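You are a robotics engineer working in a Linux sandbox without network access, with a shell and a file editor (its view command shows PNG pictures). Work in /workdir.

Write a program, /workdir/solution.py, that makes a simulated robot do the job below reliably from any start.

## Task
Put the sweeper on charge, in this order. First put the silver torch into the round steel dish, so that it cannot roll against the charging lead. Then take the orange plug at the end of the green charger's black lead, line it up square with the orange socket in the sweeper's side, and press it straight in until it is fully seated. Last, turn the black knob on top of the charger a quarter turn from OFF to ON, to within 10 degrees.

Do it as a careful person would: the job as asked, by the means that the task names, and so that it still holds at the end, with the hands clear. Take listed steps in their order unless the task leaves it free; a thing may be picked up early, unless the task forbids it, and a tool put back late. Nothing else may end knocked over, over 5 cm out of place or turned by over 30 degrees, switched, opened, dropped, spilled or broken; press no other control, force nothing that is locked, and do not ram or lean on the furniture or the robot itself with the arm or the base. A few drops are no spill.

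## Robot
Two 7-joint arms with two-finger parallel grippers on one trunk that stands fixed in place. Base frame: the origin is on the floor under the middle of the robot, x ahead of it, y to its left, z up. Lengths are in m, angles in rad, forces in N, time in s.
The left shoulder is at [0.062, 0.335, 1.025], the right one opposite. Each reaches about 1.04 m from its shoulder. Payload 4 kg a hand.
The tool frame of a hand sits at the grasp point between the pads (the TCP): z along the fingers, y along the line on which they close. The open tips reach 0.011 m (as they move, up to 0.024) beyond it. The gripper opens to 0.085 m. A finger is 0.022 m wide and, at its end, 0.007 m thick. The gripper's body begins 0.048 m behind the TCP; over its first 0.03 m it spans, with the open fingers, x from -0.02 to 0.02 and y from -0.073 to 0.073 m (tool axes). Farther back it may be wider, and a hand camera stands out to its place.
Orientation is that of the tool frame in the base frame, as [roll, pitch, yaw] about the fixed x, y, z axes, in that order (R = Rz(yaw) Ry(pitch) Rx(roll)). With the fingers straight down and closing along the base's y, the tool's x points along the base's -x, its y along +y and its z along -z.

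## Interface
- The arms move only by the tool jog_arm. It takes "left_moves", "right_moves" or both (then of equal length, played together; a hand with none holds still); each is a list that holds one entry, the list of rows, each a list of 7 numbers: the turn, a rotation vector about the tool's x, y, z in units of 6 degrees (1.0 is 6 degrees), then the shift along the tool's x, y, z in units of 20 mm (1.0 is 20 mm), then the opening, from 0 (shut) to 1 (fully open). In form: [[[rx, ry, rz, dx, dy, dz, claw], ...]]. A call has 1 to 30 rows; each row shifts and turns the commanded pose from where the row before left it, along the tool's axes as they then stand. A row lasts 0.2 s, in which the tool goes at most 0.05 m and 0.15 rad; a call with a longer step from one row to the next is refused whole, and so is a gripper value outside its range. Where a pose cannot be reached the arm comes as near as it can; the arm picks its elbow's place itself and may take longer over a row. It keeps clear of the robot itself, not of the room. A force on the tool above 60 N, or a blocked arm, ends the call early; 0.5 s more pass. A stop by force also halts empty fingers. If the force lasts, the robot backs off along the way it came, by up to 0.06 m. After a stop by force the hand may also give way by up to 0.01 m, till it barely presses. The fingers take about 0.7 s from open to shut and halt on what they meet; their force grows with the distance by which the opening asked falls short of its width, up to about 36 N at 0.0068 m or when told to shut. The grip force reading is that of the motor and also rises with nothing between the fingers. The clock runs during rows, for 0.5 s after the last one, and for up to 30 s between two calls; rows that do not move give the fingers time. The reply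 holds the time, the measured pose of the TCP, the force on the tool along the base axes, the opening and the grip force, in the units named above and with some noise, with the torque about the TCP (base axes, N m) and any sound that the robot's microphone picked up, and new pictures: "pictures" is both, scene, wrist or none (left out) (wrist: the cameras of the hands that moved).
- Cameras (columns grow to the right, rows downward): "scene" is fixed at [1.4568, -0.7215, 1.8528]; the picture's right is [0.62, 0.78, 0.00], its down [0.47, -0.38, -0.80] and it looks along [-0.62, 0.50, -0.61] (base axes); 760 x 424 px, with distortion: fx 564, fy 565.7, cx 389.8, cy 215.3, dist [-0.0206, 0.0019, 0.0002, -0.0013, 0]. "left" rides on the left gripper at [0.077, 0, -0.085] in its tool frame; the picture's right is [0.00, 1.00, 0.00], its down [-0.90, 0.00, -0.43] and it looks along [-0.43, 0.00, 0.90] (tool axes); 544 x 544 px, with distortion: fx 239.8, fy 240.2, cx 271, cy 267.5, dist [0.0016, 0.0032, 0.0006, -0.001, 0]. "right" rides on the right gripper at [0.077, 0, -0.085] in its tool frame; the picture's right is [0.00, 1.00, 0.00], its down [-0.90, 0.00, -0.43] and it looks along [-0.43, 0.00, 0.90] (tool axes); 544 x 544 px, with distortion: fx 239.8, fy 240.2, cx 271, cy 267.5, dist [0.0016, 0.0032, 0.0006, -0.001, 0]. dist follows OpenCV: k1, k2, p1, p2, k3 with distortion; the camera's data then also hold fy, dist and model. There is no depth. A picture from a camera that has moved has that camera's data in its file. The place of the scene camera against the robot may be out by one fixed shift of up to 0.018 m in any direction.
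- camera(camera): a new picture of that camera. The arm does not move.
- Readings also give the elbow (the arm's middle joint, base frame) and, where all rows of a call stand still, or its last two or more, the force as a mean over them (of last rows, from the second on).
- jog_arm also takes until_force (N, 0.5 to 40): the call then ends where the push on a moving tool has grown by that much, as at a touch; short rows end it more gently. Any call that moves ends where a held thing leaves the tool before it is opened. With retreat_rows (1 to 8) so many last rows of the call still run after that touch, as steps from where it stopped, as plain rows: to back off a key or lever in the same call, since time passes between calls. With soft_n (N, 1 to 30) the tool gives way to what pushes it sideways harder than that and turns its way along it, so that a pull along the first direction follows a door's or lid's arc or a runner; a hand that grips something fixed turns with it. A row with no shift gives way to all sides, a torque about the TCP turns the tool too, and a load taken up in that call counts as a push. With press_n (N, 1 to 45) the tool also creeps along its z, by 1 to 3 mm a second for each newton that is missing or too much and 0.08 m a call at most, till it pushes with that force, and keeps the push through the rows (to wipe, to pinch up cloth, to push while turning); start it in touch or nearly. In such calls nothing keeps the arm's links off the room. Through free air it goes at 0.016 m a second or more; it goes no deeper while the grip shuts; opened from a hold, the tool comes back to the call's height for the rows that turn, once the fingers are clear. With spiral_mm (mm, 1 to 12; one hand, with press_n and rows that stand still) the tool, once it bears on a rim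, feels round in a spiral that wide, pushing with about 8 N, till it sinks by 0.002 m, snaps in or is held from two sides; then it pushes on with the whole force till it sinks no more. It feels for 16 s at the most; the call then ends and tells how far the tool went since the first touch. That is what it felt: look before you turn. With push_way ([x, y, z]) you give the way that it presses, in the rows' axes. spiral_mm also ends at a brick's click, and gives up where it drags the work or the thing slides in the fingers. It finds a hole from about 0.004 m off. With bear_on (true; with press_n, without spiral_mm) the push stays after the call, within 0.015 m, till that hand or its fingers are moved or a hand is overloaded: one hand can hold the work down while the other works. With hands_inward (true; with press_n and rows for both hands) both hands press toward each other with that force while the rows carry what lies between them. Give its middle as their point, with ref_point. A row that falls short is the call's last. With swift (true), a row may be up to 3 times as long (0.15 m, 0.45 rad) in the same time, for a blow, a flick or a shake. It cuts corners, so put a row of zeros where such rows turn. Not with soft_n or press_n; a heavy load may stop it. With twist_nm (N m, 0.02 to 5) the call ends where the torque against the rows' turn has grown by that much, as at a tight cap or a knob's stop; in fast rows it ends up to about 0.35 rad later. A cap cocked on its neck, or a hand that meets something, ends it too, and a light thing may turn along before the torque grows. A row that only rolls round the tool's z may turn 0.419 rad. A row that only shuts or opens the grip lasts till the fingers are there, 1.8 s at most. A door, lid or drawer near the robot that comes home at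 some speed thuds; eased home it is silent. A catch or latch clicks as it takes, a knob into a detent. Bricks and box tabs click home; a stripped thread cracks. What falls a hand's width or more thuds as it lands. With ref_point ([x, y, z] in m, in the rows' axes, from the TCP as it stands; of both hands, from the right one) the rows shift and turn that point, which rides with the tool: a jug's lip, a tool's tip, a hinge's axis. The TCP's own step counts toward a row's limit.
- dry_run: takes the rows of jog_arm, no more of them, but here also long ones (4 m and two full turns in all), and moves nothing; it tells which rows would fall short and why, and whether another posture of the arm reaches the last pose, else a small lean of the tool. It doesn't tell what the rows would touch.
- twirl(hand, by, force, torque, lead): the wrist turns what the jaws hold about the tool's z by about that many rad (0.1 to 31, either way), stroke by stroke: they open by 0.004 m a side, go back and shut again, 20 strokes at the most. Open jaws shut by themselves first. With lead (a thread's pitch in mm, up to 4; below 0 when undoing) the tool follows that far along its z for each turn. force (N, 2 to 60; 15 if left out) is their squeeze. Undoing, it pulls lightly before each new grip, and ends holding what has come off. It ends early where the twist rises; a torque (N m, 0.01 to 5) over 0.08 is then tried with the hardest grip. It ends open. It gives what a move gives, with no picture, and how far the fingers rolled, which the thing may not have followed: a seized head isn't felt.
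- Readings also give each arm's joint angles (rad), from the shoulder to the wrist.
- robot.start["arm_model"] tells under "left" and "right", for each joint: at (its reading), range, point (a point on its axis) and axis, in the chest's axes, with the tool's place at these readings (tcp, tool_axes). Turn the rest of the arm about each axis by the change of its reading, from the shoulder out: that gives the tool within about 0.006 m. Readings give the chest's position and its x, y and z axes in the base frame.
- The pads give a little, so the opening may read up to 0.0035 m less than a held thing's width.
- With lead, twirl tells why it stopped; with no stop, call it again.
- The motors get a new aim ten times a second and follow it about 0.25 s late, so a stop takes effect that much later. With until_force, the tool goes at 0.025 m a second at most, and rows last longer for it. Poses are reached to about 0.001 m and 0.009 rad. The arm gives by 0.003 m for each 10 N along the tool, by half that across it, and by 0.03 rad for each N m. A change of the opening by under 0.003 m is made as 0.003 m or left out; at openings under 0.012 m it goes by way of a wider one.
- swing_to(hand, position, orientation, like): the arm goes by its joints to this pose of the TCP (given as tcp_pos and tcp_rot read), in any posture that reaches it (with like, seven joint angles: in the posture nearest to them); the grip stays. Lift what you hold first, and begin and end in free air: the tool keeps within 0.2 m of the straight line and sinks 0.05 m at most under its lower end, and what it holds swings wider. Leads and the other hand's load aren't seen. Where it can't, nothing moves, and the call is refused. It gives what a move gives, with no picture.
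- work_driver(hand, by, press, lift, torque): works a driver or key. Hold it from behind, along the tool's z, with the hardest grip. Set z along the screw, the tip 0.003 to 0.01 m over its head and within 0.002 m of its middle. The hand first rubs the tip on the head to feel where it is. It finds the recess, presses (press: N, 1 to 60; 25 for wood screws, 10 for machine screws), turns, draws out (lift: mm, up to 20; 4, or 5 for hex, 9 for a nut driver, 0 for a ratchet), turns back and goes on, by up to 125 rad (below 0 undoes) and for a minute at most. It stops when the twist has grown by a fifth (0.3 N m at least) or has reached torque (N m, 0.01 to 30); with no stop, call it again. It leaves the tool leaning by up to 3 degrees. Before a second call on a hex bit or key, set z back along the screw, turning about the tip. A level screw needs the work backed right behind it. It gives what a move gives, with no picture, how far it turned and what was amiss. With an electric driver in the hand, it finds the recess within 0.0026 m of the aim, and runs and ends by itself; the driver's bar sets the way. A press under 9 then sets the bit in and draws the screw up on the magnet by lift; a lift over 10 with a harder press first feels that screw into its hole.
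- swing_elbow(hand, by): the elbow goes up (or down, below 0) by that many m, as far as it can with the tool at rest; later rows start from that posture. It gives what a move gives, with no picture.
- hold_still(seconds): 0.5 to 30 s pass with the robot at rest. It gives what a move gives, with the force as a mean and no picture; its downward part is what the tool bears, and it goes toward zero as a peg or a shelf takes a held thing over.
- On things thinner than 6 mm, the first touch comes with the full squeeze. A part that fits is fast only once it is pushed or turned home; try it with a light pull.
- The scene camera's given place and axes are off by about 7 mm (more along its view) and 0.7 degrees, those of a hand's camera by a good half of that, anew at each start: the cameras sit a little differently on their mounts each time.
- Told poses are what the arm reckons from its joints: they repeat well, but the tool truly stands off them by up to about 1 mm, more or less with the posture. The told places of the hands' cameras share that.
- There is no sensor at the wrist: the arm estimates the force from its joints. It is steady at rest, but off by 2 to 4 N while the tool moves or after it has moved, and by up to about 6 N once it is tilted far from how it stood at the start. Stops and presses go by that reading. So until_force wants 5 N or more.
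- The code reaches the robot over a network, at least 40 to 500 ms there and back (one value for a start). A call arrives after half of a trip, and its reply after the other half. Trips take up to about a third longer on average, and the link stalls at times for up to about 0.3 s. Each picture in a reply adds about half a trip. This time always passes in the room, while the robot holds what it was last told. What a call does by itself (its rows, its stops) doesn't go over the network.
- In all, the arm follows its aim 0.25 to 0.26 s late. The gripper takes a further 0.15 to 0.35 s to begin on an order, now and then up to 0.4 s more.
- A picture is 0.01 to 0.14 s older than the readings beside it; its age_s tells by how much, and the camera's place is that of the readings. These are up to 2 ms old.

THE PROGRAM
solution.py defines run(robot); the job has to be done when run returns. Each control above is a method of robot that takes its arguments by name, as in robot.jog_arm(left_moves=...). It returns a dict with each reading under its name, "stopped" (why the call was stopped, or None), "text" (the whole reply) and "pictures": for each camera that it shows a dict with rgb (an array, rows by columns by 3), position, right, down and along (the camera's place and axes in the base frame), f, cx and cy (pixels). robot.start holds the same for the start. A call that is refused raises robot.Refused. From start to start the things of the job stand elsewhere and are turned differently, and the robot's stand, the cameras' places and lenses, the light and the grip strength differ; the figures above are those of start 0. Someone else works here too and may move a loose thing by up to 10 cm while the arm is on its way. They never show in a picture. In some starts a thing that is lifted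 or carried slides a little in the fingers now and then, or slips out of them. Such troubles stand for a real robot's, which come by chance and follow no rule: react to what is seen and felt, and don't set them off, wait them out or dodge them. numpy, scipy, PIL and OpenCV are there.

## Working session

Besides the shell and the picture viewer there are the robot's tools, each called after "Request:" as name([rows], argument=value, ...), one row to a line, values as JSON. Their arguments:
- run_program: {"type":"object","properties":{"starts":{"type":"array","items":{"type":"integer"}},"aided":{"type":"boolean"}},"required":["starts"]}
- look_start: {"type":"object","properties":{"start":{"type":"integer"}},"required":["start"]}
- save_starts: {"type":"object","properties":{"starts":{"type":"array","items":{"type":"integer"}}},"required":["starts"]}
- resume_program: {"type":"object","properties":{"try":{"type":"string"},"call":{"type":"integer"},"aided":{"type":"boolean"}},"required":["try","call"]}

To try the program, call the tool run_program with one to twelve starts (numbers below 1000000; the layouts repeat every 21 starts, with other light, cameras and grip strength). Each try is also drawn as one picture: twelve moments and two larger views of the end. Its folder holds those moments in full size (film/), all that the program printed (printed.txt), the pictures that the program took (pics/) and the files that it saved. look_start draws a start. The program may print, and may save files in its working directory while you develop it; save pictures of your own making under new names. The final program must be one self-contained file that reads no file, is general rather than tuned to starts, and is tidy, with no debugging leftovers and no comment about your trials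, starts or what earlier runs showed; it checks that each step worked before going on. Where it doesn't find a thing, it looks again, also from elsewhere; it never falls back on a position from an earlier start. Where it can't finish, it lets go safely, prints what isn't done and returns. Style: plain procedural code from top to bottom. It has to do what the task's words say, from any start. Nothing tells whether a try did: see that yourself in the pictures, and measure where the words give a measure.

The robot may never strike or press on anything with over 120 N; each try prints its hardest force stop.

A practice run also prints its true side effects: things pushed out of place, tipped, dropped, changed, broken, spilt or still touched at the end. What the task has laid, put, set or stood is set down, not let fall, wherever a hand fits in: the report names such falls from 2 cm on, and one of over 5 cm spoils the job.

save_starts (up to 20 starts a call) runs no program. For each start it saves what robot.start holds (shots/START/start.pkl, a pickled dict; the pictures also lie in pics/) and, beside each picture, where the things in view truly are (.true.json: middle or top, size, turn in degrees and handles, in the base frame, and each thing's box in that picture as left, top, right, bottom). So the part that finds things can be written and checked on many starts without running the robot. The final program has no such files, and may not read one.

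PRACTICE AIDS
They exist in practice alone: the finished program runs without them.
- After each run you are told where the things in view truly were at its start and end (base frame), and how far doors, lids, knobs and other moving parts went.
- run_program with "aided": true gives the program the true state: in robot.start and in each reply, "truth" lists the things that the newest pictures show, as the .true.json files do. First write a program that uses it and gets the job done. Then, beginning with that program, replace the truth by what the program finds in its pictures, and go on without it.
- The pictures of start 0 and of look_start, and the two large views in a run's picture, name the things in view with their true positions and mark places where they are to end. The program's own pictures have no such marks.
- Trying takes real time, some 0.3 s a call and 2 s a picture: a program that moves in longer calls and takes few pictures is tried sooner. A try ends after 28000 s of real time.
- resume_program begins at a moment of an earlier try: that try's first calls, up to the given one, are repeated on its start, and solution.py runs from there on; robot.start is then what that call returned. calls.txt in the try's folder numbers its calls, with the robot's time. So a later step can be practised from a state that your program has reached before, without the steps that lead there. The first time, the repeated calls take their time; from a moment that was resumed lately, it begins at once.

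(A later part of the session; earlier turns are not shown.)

```bash
cd /workdir/dev && cat p1_core.py
```

```text
"""Put the sweeper on charge: torch into the dish, plug into the socket, knob to ON."""
import cv2
import numpy as np
from scipy import ndimage
from scipy.spatial.transform import Rotation

HANDS = ("left", "right")
UP = np.array([0.0, 0.0, 1.0])

# Sizes of the things (m). An outline lists (place along the axis, radius).
BENCH_Z = 0.90
CHARGER_TOP_Z = 1.0
KNOB_TOP_Z = 1.0245
DISH_RADIUS, DISH_RIM_Z, DISH_FLOOR_Z = 0.075, 0.942, 0.911
SOCKET_RIM_Z = 0.871
TORCH = np.array([(-0.0835, 0.0135), (-0.06, 0.0145), (0.024, 0.0155), (0.042, 0.022), (0.0835, 0.022)])
PLUG = np.array([(-0.045, 0.0078), (-0.0249, 0.0181), (0.0166, 0.0181), (0.0171, 0.0176), (0.0172, 0.0142), (0.045, 0.0142)])
SOCKET = np.array([(-0.0314, 0.0211), (-0.0029, 0.0211), (0.0, 0.0184)])
BORE = (-0.0018, 0.0162)
KNOB_FOOT = np.array([(0.0, 0.016), (0.006, 0.016)])
SEAT_DEPTH = 0.025
WRIST_TO_TCP = 0.3095

# All that is known during one run: the robot, its last readings and what was found.
now = {}
rng = np.random.default_rng(1)


class Trouble(Exception):
    """A step did not work."""


# ---------------------------------------------------------------- geometry

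def unit(v):
    v = np.asarray(v, float)
    return v / np.maximum(np.linalg.norm(v, axis=-1, keepdims=True), 1e-12)


def level(angle):
    """The level direction with this bearing."""
    angle = np.asarray(angle, float)
    return np.stack([np.cos(angle), np.sin(angle), np.zeros_like(angle)], -1)


def bearing(v):
    return np.arctan2(v[..., 1], v[..., 0])


def wrapped(angle):
    return (angle + np.pi) % (2 * np.pi) - np.pi


def tool_axes(z, x):
    """Rotation matrices with this z and with x as near to the given one as can be."""
    z, x = np.broadcast_arrays(unit(z), np.asarray(x, float))
    x = unit(x - z * np.sum(x * z, -1, keepdims=True))
    return np.stack([x, np.cross(z, x), z], -1)


def turn(vector):
    return Rotation.from_rotvec(vector).as_matrix()


def turn_between(start, end):
    """The rotation vector, in base axes, that takes one orientation to another."""
    return Rotation.from_matrix(end @ np.swapaxes(start, -1, -2)).as_rotvec()


def combinations(*lists):
    return [g.ravel() for g in np.meshgrid(*lists, indexing="ij")]


# ---------------------------------------------------------------- the arms' kinematics

def read_arm(model, chest):
    axis = unit(model["axis"])
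    low, high = np.array(model["range"]).T
    return {"at": np.array(model["at"]), "low": low, "high": high, "axis": axis,
            "skew": np.array([np.cross(np.eye(3), a) for a in axis]),
            "point": np.array(model["point"]) + chest, "tcp": np.array(model["tcp"]) + chest,
            "tool": tool_axes(model["tool_axes"][2], model["tool_axes"][0])}


def chain(hand, q):
    """Tool place, tool axes, joint places and joint axes for each row of joint angles."""
    arm = now["arms"][hand]
    change = np.atleast_2d(q) - arm["at"]
    rot, shift = np.eye(3)[None], np.zeros((len(change), 3))
    points, axes = np.empty((2, len(change), 7, 3))
    for i, skew in enumerate(arm["skew"]):
        points[:, i] = rot @ arm["point"][i] + shift
        axes[:, i] = rot @ arm["axis"][i]
        angle = change[:, i, None, None]
        rot = rot @ (np.eye(3) + np.sin(angle) * skew + (1 - np.cos(angle)) * (skew @ skew))
        shift = points[:, i] - rot @ arm["point"][i]
    return rot @ arm["tcp"] + shift, rot @ arm["tool"], points, axes


def solve(hand, q, place, rot, rounds):
    """Move the joints by least steps toward the tool poses; also gives the error left."""
    arm = now["arms"][hand]
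    for k in range(rounds + 1):
        tcp, tool, points, axes = chain(hand, q)
        error = np.hstack([place - tcp, 0.3 * turn_between(tool, rot)])
        if k == rounds:
            return q, np.linalg.norm(error, axis=1)
        slope = np.concatenate([np.cross(axes, tcp[:, None] - points), 0.3 * axes], 2)
        square = np.swapaxes(slope, 1, 2) @ slope + 2e-4 * np.eye(6)
        step = (slope @ np.linalg.solve(square, error[..., None]))[..., 0]
        step *= np.minimum(1, 0.35 / (np.abs(step).max(1, keepdims=True) + 1e-9))
        q = np.clip(q + step, arm["low"], arm["high"])


def postures(hand, place, rot, each):
    """Several postures for every tool pose: the angles and the pose that each belongs to."""
    arm = now["arms"][hand]
    which = np.repeat(np.arange(len(place)), each)
    place, rot = place[which], rot[which]
    out = place - WRIST_TO_TCP * rot[:, :, 2] - arm["point"][1]
    facing = bearing(np.cross(arm["axis"][1], UP))
    q = rng.uniform([-0.5, 0.3, -0.7, 1.0, -2.4, -1.2, -2.6], [0.5, 0.9, 0.7, 1.8, 2.4, 1.6, 2.6], (len(which), 7))
    q[:, 0] += wrapped(arm["at"][0] + (bearing(out) - facing) * arm["axis"][0, 2])
    q[::each] = joints(hand)
    q, _ = solve(hand, q, place, rot, 14)
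    q[:, 4::2] = np.where(np.abs(q[:, 4::2]) >= arm["high"][4::2], -0.95 * q[:, 4::2], q[:, 4::2])
    q, error = solve(hand, q, place, rot, 14)
    return q[error < 5e-4], which[error < 5e-4]


# ---------------------------------------------------------------- keeping clear

def finger_reach(width):
    """How far the finger tips stand beyond the TCP."""
    return 0.024 - 0.057 + np.sqrt(0.057 ** 2 - (width / 2 - 0.0065) ** 2)


def hand_balls(width):
    """Balls (x, y, z, radius) in the tool frame that cover the hand, margin included."""
    tip, half = finger_reach(width), width / 2
    balls = [(0, 0, -0.265, 0.058), (0, 0, -0.215, 0.054), (0, 0, -0.165, 0.052), (0, 0, -0.12, 0.047),
             (0, 0, -0.07, 0.027), (0.085, 0, -0.094, 0.033)]
    for side in (-1, 1):
        balls += [(0.06, side * 0.028, -0.148, 0.032), (-0.044, side * 0.008, -0.09, 0.023),
                  (0, side * (0.03 + 0.3 * width), -0.06, 0.024), (0, side * (half + 0.012), tip - 0.05, 0.021)]
        balls += [(x, side * (half + y), tip - z, 0.002)
                  for x in (-0.011, 0.011) for y, z in ((0.007, 0), (0.008, 0.012), (0.009, 0.025))]
    return np.array(balls)


def hand_in_room(place, rot, balls):
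    return place[:, None] + balls[:, :3] @ np.swapaxes(rot, 1, 2)


def link_balls(points):
    """Balls along upper arm and forearm: their middles and radii, margin included."""
    upper, fore = np.linspace(0.3, 1, 6)[:, None], np.linspace(0.2, 1, 5)[:, None]
    middles = np.concatenate([points[:, 1, None] * (1 - upper) + points[:, 3, None] * upper,
                              points[:, 3, None] * (1 - fore) + points[:, 5, None] * fore], 1)
    return middles, np.array([0.06, 0.06, 0.06, 0.06, 0.068, 0.075, 0.066, 0.058, 0.056, 0.058, 0.064])


def block(origin, angle, low, high):
    """An upright box, given by two corners in a frame with this origin and bearing."""
    rot, low, high = turn(UP * angle), np.array(low), np.array(high)
    return "block", np.array([origin[0], origin[1], 0]) + rot @ (low + high) / 2, rot, (high - low) / 2


def rod(start, end, radius):
    return "rod", np.asarray(start, float), np.asarray(end, float), radius


def distance_to(thing, points):
    kind, middle, other, size = thing
    d = points - middle
    if kind == "block":
        d = np.abs(d @ other) - size
        return np.linalg.norm(np.maximum(d, 0), axis=-1) + np.minimum(d.max(-1), 0)
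    if kind == "rod":
        along = other - middle
        share = np.clip(d @ along / (along @ along), 0, 1)
        return np.linalg.norm(d - share[..., None] * along, axis=-1) - size
    return np.hypot(np.hypot(d[..., 0], d[..., 1]) - other, np.maximum(d[..., 2], 0)) - size


def obstacles(hand, without=(), parked=True):
    """The robot's own parts and all that is known of the room, but for the things named."""
    other = HANDS[hand == "left"]
    tcp, tool, points, _ = (x[0] for x in chain(other, now["home"][other] if parked else joints(other)))
    own = now["arms"][hand]["point"]
    things = [block((0, 0), 0, (-0.12, -0.46, 0.8), (0.18, 0.46, 0.9)), rod((0, 0, 0.9), (0, 0, 1.9), 0.05),
              rod((0, 0, 1.6), (0, 0, 1.9), 0.12), rod(own[0], own[1], 0.05), rod(points[0], points[1], 0.06),
              rod(points[1], points[3], 0.07), rod(points[3], points[5], 0.07),
              rod(points[5], tcp - 0.04 * tool[:, 2], 0.09)]
    for name, parts in now["room"].items():
        if name not in without:
            things += parts
    return things


def gaps(middles, radii, things):
    return np.min([distance_to(thing, middles) for thing in things], 0) - radii


def ease_of_gaps(gap, radii):
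    """1 with room to spare, 0 at the margin, below 0 in touch. Finger tips may come close."""
    return np.minimum(gap / np.where(radii > 0.01, 0.025, 0.002), 1).min(-1)


def ease_of_posture(hand, q, width, things):
    arm = now["arms"][hand]
    tcp, tool, points, _ = chain(hand, q)
    balls = hand_balls(width)
    links, link_radii = link_balls(points)
    radii = np.concatenate([link_radii, balls[:, 3]])
    gap = gaps(np.concatenate([links, hand_in_room(tcp, tool, balls)], 1), radii, things)
    travel_left = np.minimum(q - arm["low"], arm["high"] - q).min(1)
    return np.minimum(ease_of_gaps(gap, radii), (travel_left - 0.04) / 0.25)


def ease_of_pose(hand, place, rot, width, things):
    """A quick rating of tool poses, by the wrist's distance and the hand's room alone."""
    stretch = np.linalg.norm(place - WRIST_TO_TCP * rot[:, :, 2] - now["arms"][hand]["point"][1], axis=1)
    ease = np.minimum(np.minimum((0.729 - stretch) / 0.025, (stretch - 0.26) / 0.04), 1)
    balls, near = hand_balls(width), ease > 0
    if near.any():
        gap = gaps(hand_in_room(place[near], rot[near], balls), balls[:, 3], things)
        ease[near] = np.minimum(ease[near], ease_of_gaps(gap, balls[:, 3]))
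    return ease


def rehearse(hand, q, legs, things):
    """Play straight moves (place, rot, width) from each posture; gives their ease and end postures."""
    q = np.array(q, ndmin=2)
    ease = np.ones(len(q))
    for place, rot, width in legs:
        start, tool, _, _ = chain(hand, q)
        shift, twist = place - start, turn_between(tool, rot)
        steps = int(max(np.linalg.norm(shift, axis=1).max() / 0.02, np.linalg.norm(twist, axis=1).max() / 0.08)) + 1
        for share in np.arange(1, steps + 1) / steps:
            live = ease > -2
            if not live.any():
                return ease, q
            goal = start[live] + share * shift[live], turn(share * twist[live]) @ tool[live]
            after, error = solve(hand, q[live], *goal, 3)
            smooth = (0.45 - np.abs(after - q[live]).max(1)) / 0.2
            ease[live] = np.min([ease[live], ease_of_posture(hand, after, width, things),
                                 smooth, (0.002 - error) / 0.001], 0)
            q[live] = after
    return ease, q


def best_from_here(hand, legs, worth, things):
    """Of several courses, each a row in every leg, the poses of the best that begins in the present posture."""
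    ease, _ = rehearse(hand, np.tile(joints(hand), (len(worth), 1)), legs, things)
    best = np.argmax(np.where(ease > -0.2, ease + worth, -np.inf))
    if ease[best] <= -0.2:
        raise Trouble("the %s arm has no free way from where it stands" % hand)
    return best, [(place[best], rot[best]) for place, rot, _ in legs]


def checked(hand, legs, without):
    """The poses of one course, once it is found free from the present posture."""
    legs = [(place[None], rot[None], width) for place, rot, width in legs]
    return best_from_here(hand, legs, np.zeros(1), obstacles(hand, without))[1]


def best_course(hand, legs, worth, things, each=12):
    """Of several courses, each a row in every leg, choose one and the posture to begin it in."""
    q, which = postures(hand, legs[0][0], legs[0][1], each)
    free = ease_of_posture(hand, q, legs[0][2], things) > 0
    q, which = q[free], which[free]
    if not len(q):
        return None
    ease, _ = rehearse(hand, q, [(place[which], rot[which], width) for place, rot, width in legs], things)
    score = ease + worth[which] - 0.04 * np.abs(q - joints(hand)).max(1) - 0.08 * np.abs(q[:, 2])
    best = np.argmax(np.where(ease > 0, score, -np.inf))
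    if ease[best] <= 0:
        return None
    return {"hand": hand, "q": q[best], "index": which[best], "ease": ease[best], "score": score[best],
            "poses": [(place[which[best]], rot[which[best]]) for place, rot, _ in legs]}


def joint_route(hand, goal, things):
    """Postures that lead to the goal with free straight joint moves between them."""
    arm, start, width = now["arms"][hand], joints(hand), opening(hand)
    least = min(0.3, ease_of_posture(hand, np.array([start, goal]), width, things).min() - 0.05)

    def free(a, b):
        steps = np.linspace(a, b, int(np.abs(b - a).max() / 0.05) + 2)
        return ease_of_posture(hand, steps, width, things).min() >= least

    if free(start, goal):
        return [goal]
    upright = np.array([0, 0.1, 0, 1.1, 0, 1.5, 0])
    for spread in (0.15, 0.35, 0.7, 1.2):
        lifts = rng.uniform(0, 0.9, (150, 1)) * [0, 1, 1, 1, 0, 0.5, 0]
        vias = [end + lifts * (upright - end) + rng.normal(0, spread, (150, 7)) * [1, 0.5, 1, 0.5, 1, 1, 1]
                for end in (start, (start + goal) / 2, goal)]
        vias = np.clip(np.vstack(vias), arm["low"] + 0.15, arm["high"] - 0.15)
        vias = vias[ease_of_posture(hand, vias, width, things) > 0.6]
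        vias = vias[np.argsort(np.linalg.norm(vias - start, axis=1) + np.linalg.norm(vias - goal, axis=1))][:70]
        outward, inward = [], []
        for via in vias:
            from_start, to_goal = free(start, via), free(via, goal)
            if from_start and to_goal:
                return [via, goal]
            outward += [via] * int(from_start)
            inward += [via] * int(to_goal)
        for first in outward[:10]:
            for second in inward[:10]:
                if free(first, second):
                    return [first, second, goal]
    raise Trouble("no free way for the %s arm" % hand)


# ---------------------------------------------------------------- moving

def joints(hand):
    return np.array(now["state"][hand + "_joint angles"])


def opening(hand):
    return float(np.clip(now["state"][hand + "_width"], 0, 0.085))


def pose(hand):
    state = now["state"]
    return np.array(state[hand + "_tcp_pos"]), Rotation.from_euler("xyz", state[hand + "_tcp_rot"]).as_matrix()


def force(hand):
    return np.array(now["state"][hand + "_wrist_force"])


def jog(hand, rows, **options):
    """Send rows of (turn, shift) in tool axes with the opening last asked; tells why it stopped."""
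    claw = now["width"][hand] / 0.085
    rows = [[*map(float, twist / np.radians(6)), *map(float, shift / 0.02), float(claw)] for twist, shift in rows]
    for first in range(0, len(rows), 30):
        try:
            now["state"] = now["robot"].jog_arm(**{hand + "_moves": [rows[first:first + 30]]}, **options)
        except now["robot"].Refused as refusal:
            raise Trouble("a move was refused: %s" % refusal)
        if now["state"]["stopped"]:
            return now["state"]["stopped"]
    return None


def rest(hand, count, **options):
    return jog(hand, [(np.zeros(3), np.zeros(3))] * count, **options)


def set_fingers(hand, width):
    now["width"][hand] = min(width, 0.085)
    rest(hand, 3)


def glide(hand, poses, step=0.025, **options):
    """Take the tool along straight lines through the poses; tells why it stopped early."""
    here, tool = pose(hand)
    rows = []
    for place, rot in poses:
        twist = tool.T @ turn_between(tool, rot)
        count = int(max(np.linalg.norm(place - here) / step, np.linalg.norm(twist) / min(0.1, 5 * step))) + 1
        rows += [(twist / count, (tool @ turn(twist * k / count)).T @ (place - here) / count) for k in range(count)]
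        here, tool = place, rot
    return jog(hand, rows, **options)


def go(hand, poses, step=0.025):
    """Glide through free air and check that the tool arrived."""
    stopped = glide(hand, poses, step)
    if stopped or np.linalg.norm(pose(hand)[0] - poses[-1][0]) > 0.006:
        raise Trouble("the %s hand fell short (%s)" % (hand, stopped))


def nudge(hand, shift, step, **options):
    """Shift the tool in a straight line, in base axes; tells why it stopped early."""
    place, rot = pose(hand)
    return glide(hand, [(place + shift, rot)], step, **options)


def heard(*sounds):
    return any(sound in line for line in now["state"]["text"].splitlines() if line.startswith("heard") for sound in sounds)


def stands_in(hand, q):
    """Whether the arm is in this posture. Turns that cancel each other in the shoulder don't count."""
    tcp, _, points, _ = chain(hand, np.array([joints(hand), q]))
    apart = np.linalg.norm(np.vstack([tcp[0] - tcp[1], points[0] - points[1]]), axis=1).max()
    return apart < 0.06 and np.abs(joints(hand) - q)[3:].max() < 0.3


def swing_to(hand, q):
    place, rot, _, _ = chain(hand, q)
    now["state"] = now["robot"].swing_to(hand=hand, position=place[0].tolist(), like=q.tolist(),
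                                         orientation=Rotation.from_matrix(rot[0]).as_euler("xyz").tolist())
    return now["state"]["stopped"]


def swing(hand, start, goal):
    """Swing straight by the joints, in parts so short that the tool hardly sags; tells whether the arm kept to them."""
    heights = chain(hand, np.linspace(start, goal, 9))[0][:, 2]
    if np.abs(goal - start)[:6].max() < 1.1 and heights.min() > heights[[0, -1]].min() - 0.03:
        try:
            if swing_to(hand, goal):
                swing_to(hand, start)
                raise Trouble("the %s arm met something on its way" % hand)
            return stands_in(hand, goal)
        except now["robot"].Refused as refusal:
            if np.abs(goal - start).max() < 0.3:
                raise Trouble("a swing was refused: %s" % refusal)
    return swing(hand, start, (start + goal) / 2) and swing(hand, (start + goal) / 2, goal)


def travel(hand, goal):
    """Bring the arm into a posture, round all that is known."""
    for _ in range(3):
        route = [joints(hand)] + joint_route(hand, goal, obstacles(hand, parked=False))
        if all(swing(hand, start, end) for start, end in zip(route, route[1:])):
            return
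    if np.linalg.norm(pose(hand)[0] - chain(hand, goal)[0][0]) > 0.015:
        raise Trouble("the %s arm did not get where it was sent" % hand)


def park(hand):
    if not stands_in(hand, now["home"][hand]):
        travel(hand, now["home"][hand])


def begin(plan):
    """Bring the plan's hand, open, to its first pose, and the other one out of its way."""
    hand = plan["hand"]
    park(HANDS[hand == "left"])
    if opening(hand) < 0.084:
        set_fingers(hand, 0.085)
    travel(hand, plan["q"])
    return hand


# ---------------------------------------------------------------- the room

def note_charger(knob, angle):
    """The charger is screwed to a corner of the bench; tall things stand at that end."""
    now["knob"], now["angle"] = knob, angle
    now["room"]["bench"] = [block(knob, angle, (-0.15, -0.09, 0.6), (0.65, 1.15, BENCH_Z)),
                            block(knob, angle, (0.13, -0.09, BENCH_Z), (0.29, 0.14, 1.05)),
                            block(knob, angle, (-0.15, 0.85, BENCH_Z), (0.65, 1.15, 1.2))]
    now["room"]["charger"] = [block(knob, angle, (-0.14, -0.11, BENCH_Z), (0.05, 0.11, CHARGER_TOP_Z))]
    now["room"]["knob"] = [rod((*knob[:2], CHARGER_TOP_Z), (*knob[:2], 1.005), 0.02)]


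def note_socket(rim):
    """The socket stands off the sweeper's side, under the cab's door and its handle."""
    now["socket"], angle = rim, now["angle"]
    now["room"]["sweeper"] = [block(rim, angle, (-1.2, 0.047, 0), (0.18, 1.0, 1.2)),
                              block(rim, angle, (-1.2, 0.005, 1.13), (0.375, 1.0, 2.1)),
                              block(rim, angle, (-1.2, 0.005, 1.0), (-0.07, 1.0, 1.13)),
                              block(rim, angle, (-1.2, -0.07, 0), (-0.33, 1.0, 1.1)),
                              block(rim, angle, (0.32, -0.04, 1.24), (0.375, 0.01, 1.5))]
    now["room"]["socket"] = [block(rim, angle, (-0.026, -0.026, rim[2] - 0.04), (0.026, 0.05, rim[2]))]


def note_dish(middle):
    now["dish"] = np.array([middle[0], middle[1], DISH_RIM_Z])
    now["room"]["dish"] = [("ring", now["dish"] - 0.003 * UP, DISH_RADIUS - 0.0035, 0.003)]


def note_lying(name, middle, axis, outline):
    now[name] = middle, axis
    radius = outline[:, 1].max()
    now["room"][name] = [rod(middle + (outline[0, 0] + radius / 2) * axis,
                             middle + (outline[-1, 0] - radius / 2) * axis, radius)]


def note_plugged_in():
    """The lead arches out of the plug and hangs over to the bench."""
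    rim = now["socket"]
    now["room"]["plug"] = [block(rim, now["angle"], (-0.04, -0.3, rim[2] - 0.1), (0.25, 0.04, rim[2] + 0.115))]
```

```bash
cd /workdir/dev && cat p5_main.py
```

```text
# ---------------------------------------------------------------- looking round

def look_at(target, distance, side=None):
    """Take a hand's camera to a place over the target, if wished toward one side of it, and look."""
    heading, tilt, spin, low = combinations(np.radians(np.arange(0, 360, 30)), np.radians([5, 20, 35, 50]),
                                            np.radians(np.arange(0, 360, 45)), [0.15, 0.35])
    rot = tool_axes(-np.sin(tilt)[:, None] * level(heading) - np.cos(tilt)[:, None] * UP, level(spin))
    sight = unit(rot[:, :, 2] - low[:, None] * rot[:, :, 0])
    place = target - distance * sight - rot @ [0.077, 0, -0.085]
    worth = -2 * (1 + sight[:, 2]) ** 0.5 - low if side is None else -sight @ level(side) - 2 * (1 + sight[:, 2]) - low
    plans = []
    for hand in HANDS:
        things = obstacles(hand)
        ease = ease_of_pose(hand, place, rot, 0.085, things)
        some = np.argsort(-(ease + worth + rng.uniform(0, 0.1, len(ease))))[:30]
        plans.append(best_course(hand, [(place[some], rot[some], 0.085)], worth[some], things, 8))
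    if not best_of(plans):
        raise Trouble("no hand can look there")
    return snap(begin(best_of(plans)))


def other_views(centre):
    """New pictures of a place, one after another, from more and more sides."""
    yield snap("scene")
    if "bench" in now["room"]:
        for side in (None, 0, 2.1, -2.1):
            try:
                yield look_at(centre, 0.32, side)
            except Trouble as trouble:
                print("Looking round: %s." % trouble)
        for hand in HANDS:
            park(hand)
    else:
        for hand in HANDS:
            for spin in (1.5, 3.0, 4.5):
                travel(hand, now["home"][hand] - np.sign(now["home"][hand][6]) * spin * np.eye(7)[6])
                yield snap(hand)
            park(hand)
    yield snap("scene")


def spotted(name, views, centre, reach, slack=0.0):
    """Look for a thing in these pictures and note where it is; tells whether it was there."""
    see, least = {"charger": (see_charger, 0.66), "socket": (see_socket, 0.6), "dish": (see_dish, 0.6),
                  "torch": (see_torch, 0.66), "plug": (see_plug, 0.6)}[name]
    sightings = [(see(view, centre, reach), view["camera"] in HANDS) for view in views]
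    sightings = [(score + 0.15 * near, place, axis) for (score, place, axis), near in sightings if score > least - slack]
    if not sightings:
        return False
    _, place, axis = max(sightings, key=lambda sighting: sighting[0])
    if name == "charger":
        note_charger(place, bearing(axis))
    elif name == "socket":
        note_socket(place)
    elif name == "dish":
        note_dish(place)
    else:
        note_lying(name, place, axis, TORCH if name == "torch" else PLUG)
    return True


def locate(name, views, centre, reach):
    """Find a thing in the pictures at hand, or else in new ones."""
    if not spotted(name, views, centre, reach):
        if not any(spotted(name, [view], centre, reach + 0.1) for view in other_views(centre)):
            raise Trouble("the %s was not found" % name)


def survey():
    views = [as_view(camera, picture) for camera, picture in now["state"]["pictures"].items()]
    locate("charger", views, np.array([0.6, 0, BENCH_Z]), 0.6)
    corner, rot = now["knob"] * [1, 1, 0] + BENCH_Z * UP, turn(UP * now["angle"])
    locate("socket", views, corner + rot @ [-0.35, 0.5, 0], 0.22)
    for name in ("dish", "torch", "plug"):
        locate(name, views, corner + rot @ [0.15, 0.42, 0], 0.4)


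# ---------------------------------------------------------------- taking and letting go

def has_stayed(name, view):
    """Look at a lying thing from close by, where the hand may hide part of it."""
    middle, axis = now[name]
    if spotted(name, [view], middle, 0.05, slack=0.15):
        if np.linalg.norm(now[name][0] - middle) < 0.015 and now[name][1] @ axis > np.cos(0.12):
            return True
    now[name] = middle, axis
    return False


def holding(hand, name):
    low, high = {"torch": (0.022, 0.036), "plug": (0.02, 0.041)}.get(name, (0, 0))
    return now["width"][hand] == 0 and low < opening(hand) < high


def take(name, hand, legs_now, width, without):
    """Come down on a lying thing, looking anew on the way, and shut the fingers on it. Gives the poses to go on with."""
    for _ in range(4):
        if not spotted(name, [snap(hand)], now[name][0], 0.13):
            raise Trouble("the %s is not where it was" % name)
        poses = checked(hand, legs_now(), without)
        set_fingers(hand, width)
        go(hand, poses[:2])
        if has_stayed(name, snap(hand)):
            near, grip, *onward = checked(hand, legs_now()[1:], without)
            go(hand, [near])
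            if not glide(hand, [grip], 0.004, until_force=9):
                set_fingers(hand, 0)
                rest(hand, 3)
                if holding(hand, name):
                    now["trail"] = [pose(hand)]
                    return onward
                set_fingers(hand, width)
            go(hand, [near], 0.01)
        go(hand, poses[:1])
        set_fingers(hand, 0.085)
    raise Trouble("the %s could not be taken" % name)


def carry(hand, name, goal, step=0.015):
    stopped = glide(hand, [goal], step)
    if not holding(hand, name):
        raise Trouble("the %s slipped out of the fingers" % name)
    if stopped:
        raise Trouble("the hand was stopped with the %s (%s)" % (name, stopped))
    now["trail"].append(goal)


def back_off(hand):
    """Open the fingers and draw the hand back out of whatever it is near."""
    set_fingers(hand, max(0.05, opening(hand)))
    place, rot = pose(hand)
    ways = unit(np.array([-rot[:, 2] + 0.3 * UP, -rot[:, 2], -rot[:, 2] + UP, UP]))
    legs = [(*drawn_in(hand, place + 0.08 * ways, np.tile(rot, (4, 1, 1))), 0.05)]
    ease, _ = rehearse(hand, np.tile(joints(hand), (4, 1)), legs, obstacles(hand, without=("torch", "plug", "knob")))
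    glide(hand, [(legs[0][0][np.argmax(ease - 0.2 * np.arange(4))], rot)], 0.015, until_force=15)


def recover(hand, name, trouble):
    """After a mishap: set a thing that is still held down where it was taken, and get clear."""
    print("Trying again, since %s." % trouble)
    if holding(hand, name):
        glide(hand, now["trail"][:0:-1], 0.015)
        glide(hand, now["trail"][:1], 0.003, until_force=6)
    back_off(hand)


# ---------------------------------------------------------------- the torch

def bare_bench(views, torch):
    """A test that tells for places whether the pictures show free bench all round them."""
    around = np.vstack([np.zeros(3), 0.02 * level(np.arange(6) * np.pi / 3), 0.04 * level(np.arange(10) * np.pi / 5)])

    def is_bare(places):
        points = places[..., None, :] * [1, 1, 0] + around + BENCH_Z * UP
        wood = np.max([values_at(view["wood"], project(view, points)) for view in views], 0)
        own = distance_to(rod(torch[0] - 0.085 * torch[1], torch[0] + 0.085 * torch[1], 0), points) < 0.05
        return np.all(((wood > 0.3) | own) & on_bench(points), -1)

    return is_bare


def torch_is_stowed():
    """Its head has to be inside the rim, and its middle well so."""
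    middle, axis = now["torch"]
    head, middle = (np.linalg.norm((spot - now["dish"])[:2]) for spot in (middle + TORCH[-1, 0] * axis, middle))
    return head < DISH_RADIUS - 0.002 and middle < 0.6 * DISH_RADIUS


def dish_has_stayed(view):
    """Look for the dish's rim under the held torch, and note where it is now."""
    before = now["dish"]
    middle, share = see_rim(view, before)
    if share > 0.27:
        note_dish(middle)
    elif not spotted("dish", [view], before, 0.13):
        if values_at(view["clear"], project(view, before + circle(DISH_RADIUS))).mean() > 0.25:
            raise Trouble("the dish is not where it was")
    return np.linalg.norm(now["dish"] - before) < 0.005


def lay_torch(hand, plan):
    """Bring the torch over its goal, lower it till it bears, and let go."""
    for _ in range(3):
        goals = dish_goals() if plan["into_dish"] else tuple(x[None] for x in plan["goal"])
        things = obstacles(hand, without=("torch",))
        rating, roll = (x[:, 0] for x in rate_laying(hand, goals, plan["grip"][None], things, plan["into_dish"]))
        worth = 0.3 * rating - 0.5 * np.abs(roll) - 0.3 * np.abs(wrapped(bearing(goals[1]) - bearing(plan["goal"][1])))
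        legs = lay_legs(hand, np.tile(plan["grip"], (len(roll), 1)).T, goals, roll, plan["into_dish"])
        best, (over, near, down, away) = best_from_here(hand, legs, worth, things)
        carry(hand, "torch", over)
        if not plan["into_dish"] or dish_has_stayed(snap(hand)):
            break
    if not glide(hand, [near], 0.004, until_force=7):
        glide(hand, [(down[0] - 0.006 * UP, down[1])], 0.0015, until_force=5)
    set_fingers(hand, 0.044)
    note_lying("torch", goals[0][best], goals[1][best], TORCH)
    go(hand, [away], 0.015)


def stow_torch():
    """Lay the torch in the dish. Where no hand can do that in one go, first turn it on the bench."""
    turned = False
    for _ in range(10):
        view = look_at((now["torch"][0] + now["dish"]) / 2, 0.32)
        locate("dish", [view], now["dish"], 0.13)
        locate("torch", [view], now["torch"][0], 0.2)
        if torch_is_stowed():
            return
        plan = plan_into_dish(now["torch"])
        if not plan or (plan["score"] < -0.6 and not turned):
            plan = plan_turn_on_bench(now["torch"], bare_bench([view, snap("scene")], now["torch"])) or plan
        if not plan:
            raise Trouble("no hand can take the torch")
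        hand = plan["hand"]

        def legs_now():
            return take_legs(hand, now["torch"], plan["grip"], plan["skew"], plan["roll"], plan["into_dish"])

        try:
            begin(plan)
            lifted, = take("torch", hand, legs_now, 0.046 if abs(plan["roll"]) > 0.1 else 0.056, ("torch",))
            carry(hand, "torch", lifted, 0.01)
            lay_torch(hand, plan)
            turned = not plan["into_dish"]
        except Trouble as trouble:
            recover(hand, "torch", trouble)
    raise Trouble("the torch does not lie in the dish")


# ---------------------------------------------------------------- the plug

def nose_offset(hand, held):
    """Where the tip of the plug's nose is, counted from the middle of the socket's rim."""
    place, rot = pose(hand)
    return place + rot @ (held[0] + PLUG[-1, 0] * held[1]) - now["socket"]


def line_up(hand, held, heading, heights):
    """Come down over the socket in steps, measuring plug and socket in the same pictures."""
    views = []
    for height in heights:
        goal, = checked(hand, [(*over_socket(held, heading, height), 0.036)], ("plug", "socket"))
        carry(hand, "plug", goal, 0.01)
        views.append(snap(hand))
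        held = see_held_plug(views[-1], held)
        rim, share = measure_socket(views)
        if share < 0.5:
            raise Trouble("the socket was not seen under the plug")
        note_socket(rim)
    return held


def enter_socket(hand, held, heading, aim):
    """Set the nose just over a place beside the socket's middle and lower it gently; tells whether it went in."""
    place, rot = over_socket(held, heading, 0.003)
    carry(hand, "plug", (place + aim, rot), 0.004)
    for _ in range(3):
        miss = (nose_offset(hand, held) - aim) * [1, 1, 0]
        if np.linalg.norm(miss) > 0.0005:
            nudge(hand, -miss, 0.002)
    nudge(hand, -0.013 * UP, 0.001, until_force=5)
    return nose_offset(hand, held)[2] < -0.005


def find_bore(hand, held, heading):
    """Bring the nose into the socket. Where it meets the rim, lift it, look again and try a little to one side."""
    held = line_up(hand, held, heading, (0.04, 0.025, 0.01))
    ahead, aside = level(heading), level(heading + np.pi / 2)
    for far, side in (0, 0), (0, 0), (-2, 0), (2, 0), (1, 1.5), (-1, -1.5), (1, -1.5), (-1, 1.5), (4, 0), (-4, 0):
        if enter_socket(hand, held, heading, 0.001 * (far * ahead + side * aside)):
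            return held
        nudge(hand, 0.006 * UP, 0.003)
        held = line_up(hand, held, heading, (0.012,))
    raise Trouble("the plug did not go into the socket")


def press_home(hand, held):
    """Press the plug straight down till it snaps in. Without that sound, try it with a light pull."""
    for push in (20, 32):
        nudge(hand, -(SEAT_DEPTH + nose_offset(hand, held)[2] + 0.0008 * push) * UP, 0.0015, until_force=push)
        if heard("snap", "click"):
            return
    if not nudge(hand, 0.008 * UP, 0.001, until_force=7):
        raise Trouble("the plug did not latch")
    nudge(hand, -0.012 * UP, 0.001, until_force=20)


def seat_plug(hand, held, heading):
    """Press the plug home, let go, and see from a step back that it is in to the full depth."""
    for _ in range(3):
        press_home(hand, held)
        set_fingers(hand, 0.052)
        place, rot = pose(hand)
        go(hand, [(place - 0.09 * rot[:, 2], rot)], 0.015)
        depth = see_plug_in_socket(snap(hand))
        if depth > SEAT_DEPTH - 0.0015:
            return
        if depth < 0.008:
            break
        glide(hand, [over_socket(held, heading, -depth)], 0.005, until_force=9)
        set_fingers(hand, 0)
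        rest(hand, 3)
    raise Trouble("the plug did not stay in the socket")


def plug_in():
    for _ in range(6):
        plan = plan_plug()
        if not plan:
            raise Trouble("no hand can take the plug")
        hand, lean, heading = plan["hand"], plan["lean"], plan["heading"]

        def legs_now():
            place, rot = grip_pose(*now["plug"], -0.015, lean, 0.0135, 1, 0)
            return pick_legs(hand, place, rot, 0.06) + plug_carry_legs(place, rot, plug_in_tool(lean), heading)

        try:
            begin(plan)
            held = plug_in_tool(lean)
            for goal in take("plug", hand, legs_now, 0.06, ("plug", "socket"))[:3]:
                carry(hand, "plug", goal)
                held = see_held_plug(snap(hand), held)
            seat_plug(hand, find_bore(hand, held, heading), heading)
        except Trouble as trouble:
            recover(hand, "plug", trouble)
            locate("plug", [look_at(now["plug"][0], 0.32)], now["plug"][0], 0.25)
        else:
            nudge(hand, over_lead(heading), 0.02, until_force=15)
            note_plugged_in()
            return
    raise Trouble("the plug is not in the socket")


# ---------------------------------------------------------------- the knob

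def switch_on():
    """ON lies a quarter turn clockwise from OFF, where the pointer faces the label."""
    pointer = now["angle"] + np.pi
    for _ in range(5):
        plan = plan_knob(pointer, now["angle"] + np.pi / 2)
        if not plan:
            raise Trouble("no hand can reach the knob")
        hand = plan["hand"]
        try:
            begin(plan)
            pointer, goal = see_pointer(snap(hand)), now["angle"] + np.pi / 2
            if abs(wrapped(pointer - goal)) > np.radians(6):
                over, grip, _, _ = checked(hand, knob_legs(pointer, goal, plan["flip"]), ("knob",))
                set_fingers(hand, 0.03)
                go(hand, [over])
                if glide(hand, [grip], 0.004, until_force=9):
                    raise Trouble("the fingers met the knob")
                set_fingers(hand, 0)
                rest(hand, 3)
                if not 0.006 < opening(hand) < 0.014:
                    raise Trouble("the fingers missed the knob's ridge")
                jog(hand, [(UP * wrapped(pointer - goal) / 24, np.zeros(3))] * 24, twist_nm=1.0)
                set_fingers(hand, 0.03)
                nudge(hand, 0.05 * UP, 0.015)
                set_fingers(hand, 0.085)
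                pointer = see_pointer(snap(hand))
            if abs(wrapped(pointer - now["angle"] - np.pi / 2)) <= np.radians(6):
                return
        except Trouble as trouble:
            recover(hand, "knob", trouble)
    raise Trouble("the knob does not point to ON")


def run(robot):
    start = robot.start
    now.clear()
    now.update(robot=robot, state=start, room={}, width=dict.fromkeys(HANDS, 0.085), backlit={}, mount_share={},
               mount=dict.fromkeys(("scene", *HANDS), np.zeros(3)),
               arms={hand: read_arm(start["arm_model"][hand], np.array(start["chest position"])) for hand in HANDS})
    now["home"] = {hand: joints(hand) for hand in HANDS}
    left_to_do = ["torch into the dish", "plug into the socket", "knob to ON"]
    try:
        survey()
        for step in (stow_torch, plug_in, switch_on):
            step()
            left_to_do.pop(0)
        print("The sweeper is on charge.")
    except Trouble as trouble:
        print("Not done: %s, since %s." % ("; ".join(left_to_do), trouble))
    for hand in HANDS:
        try:
            park(hand)
        except Trouble as trouble:
            print("The %s arm stays where it is, since %s." % (hand, trouble))
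```

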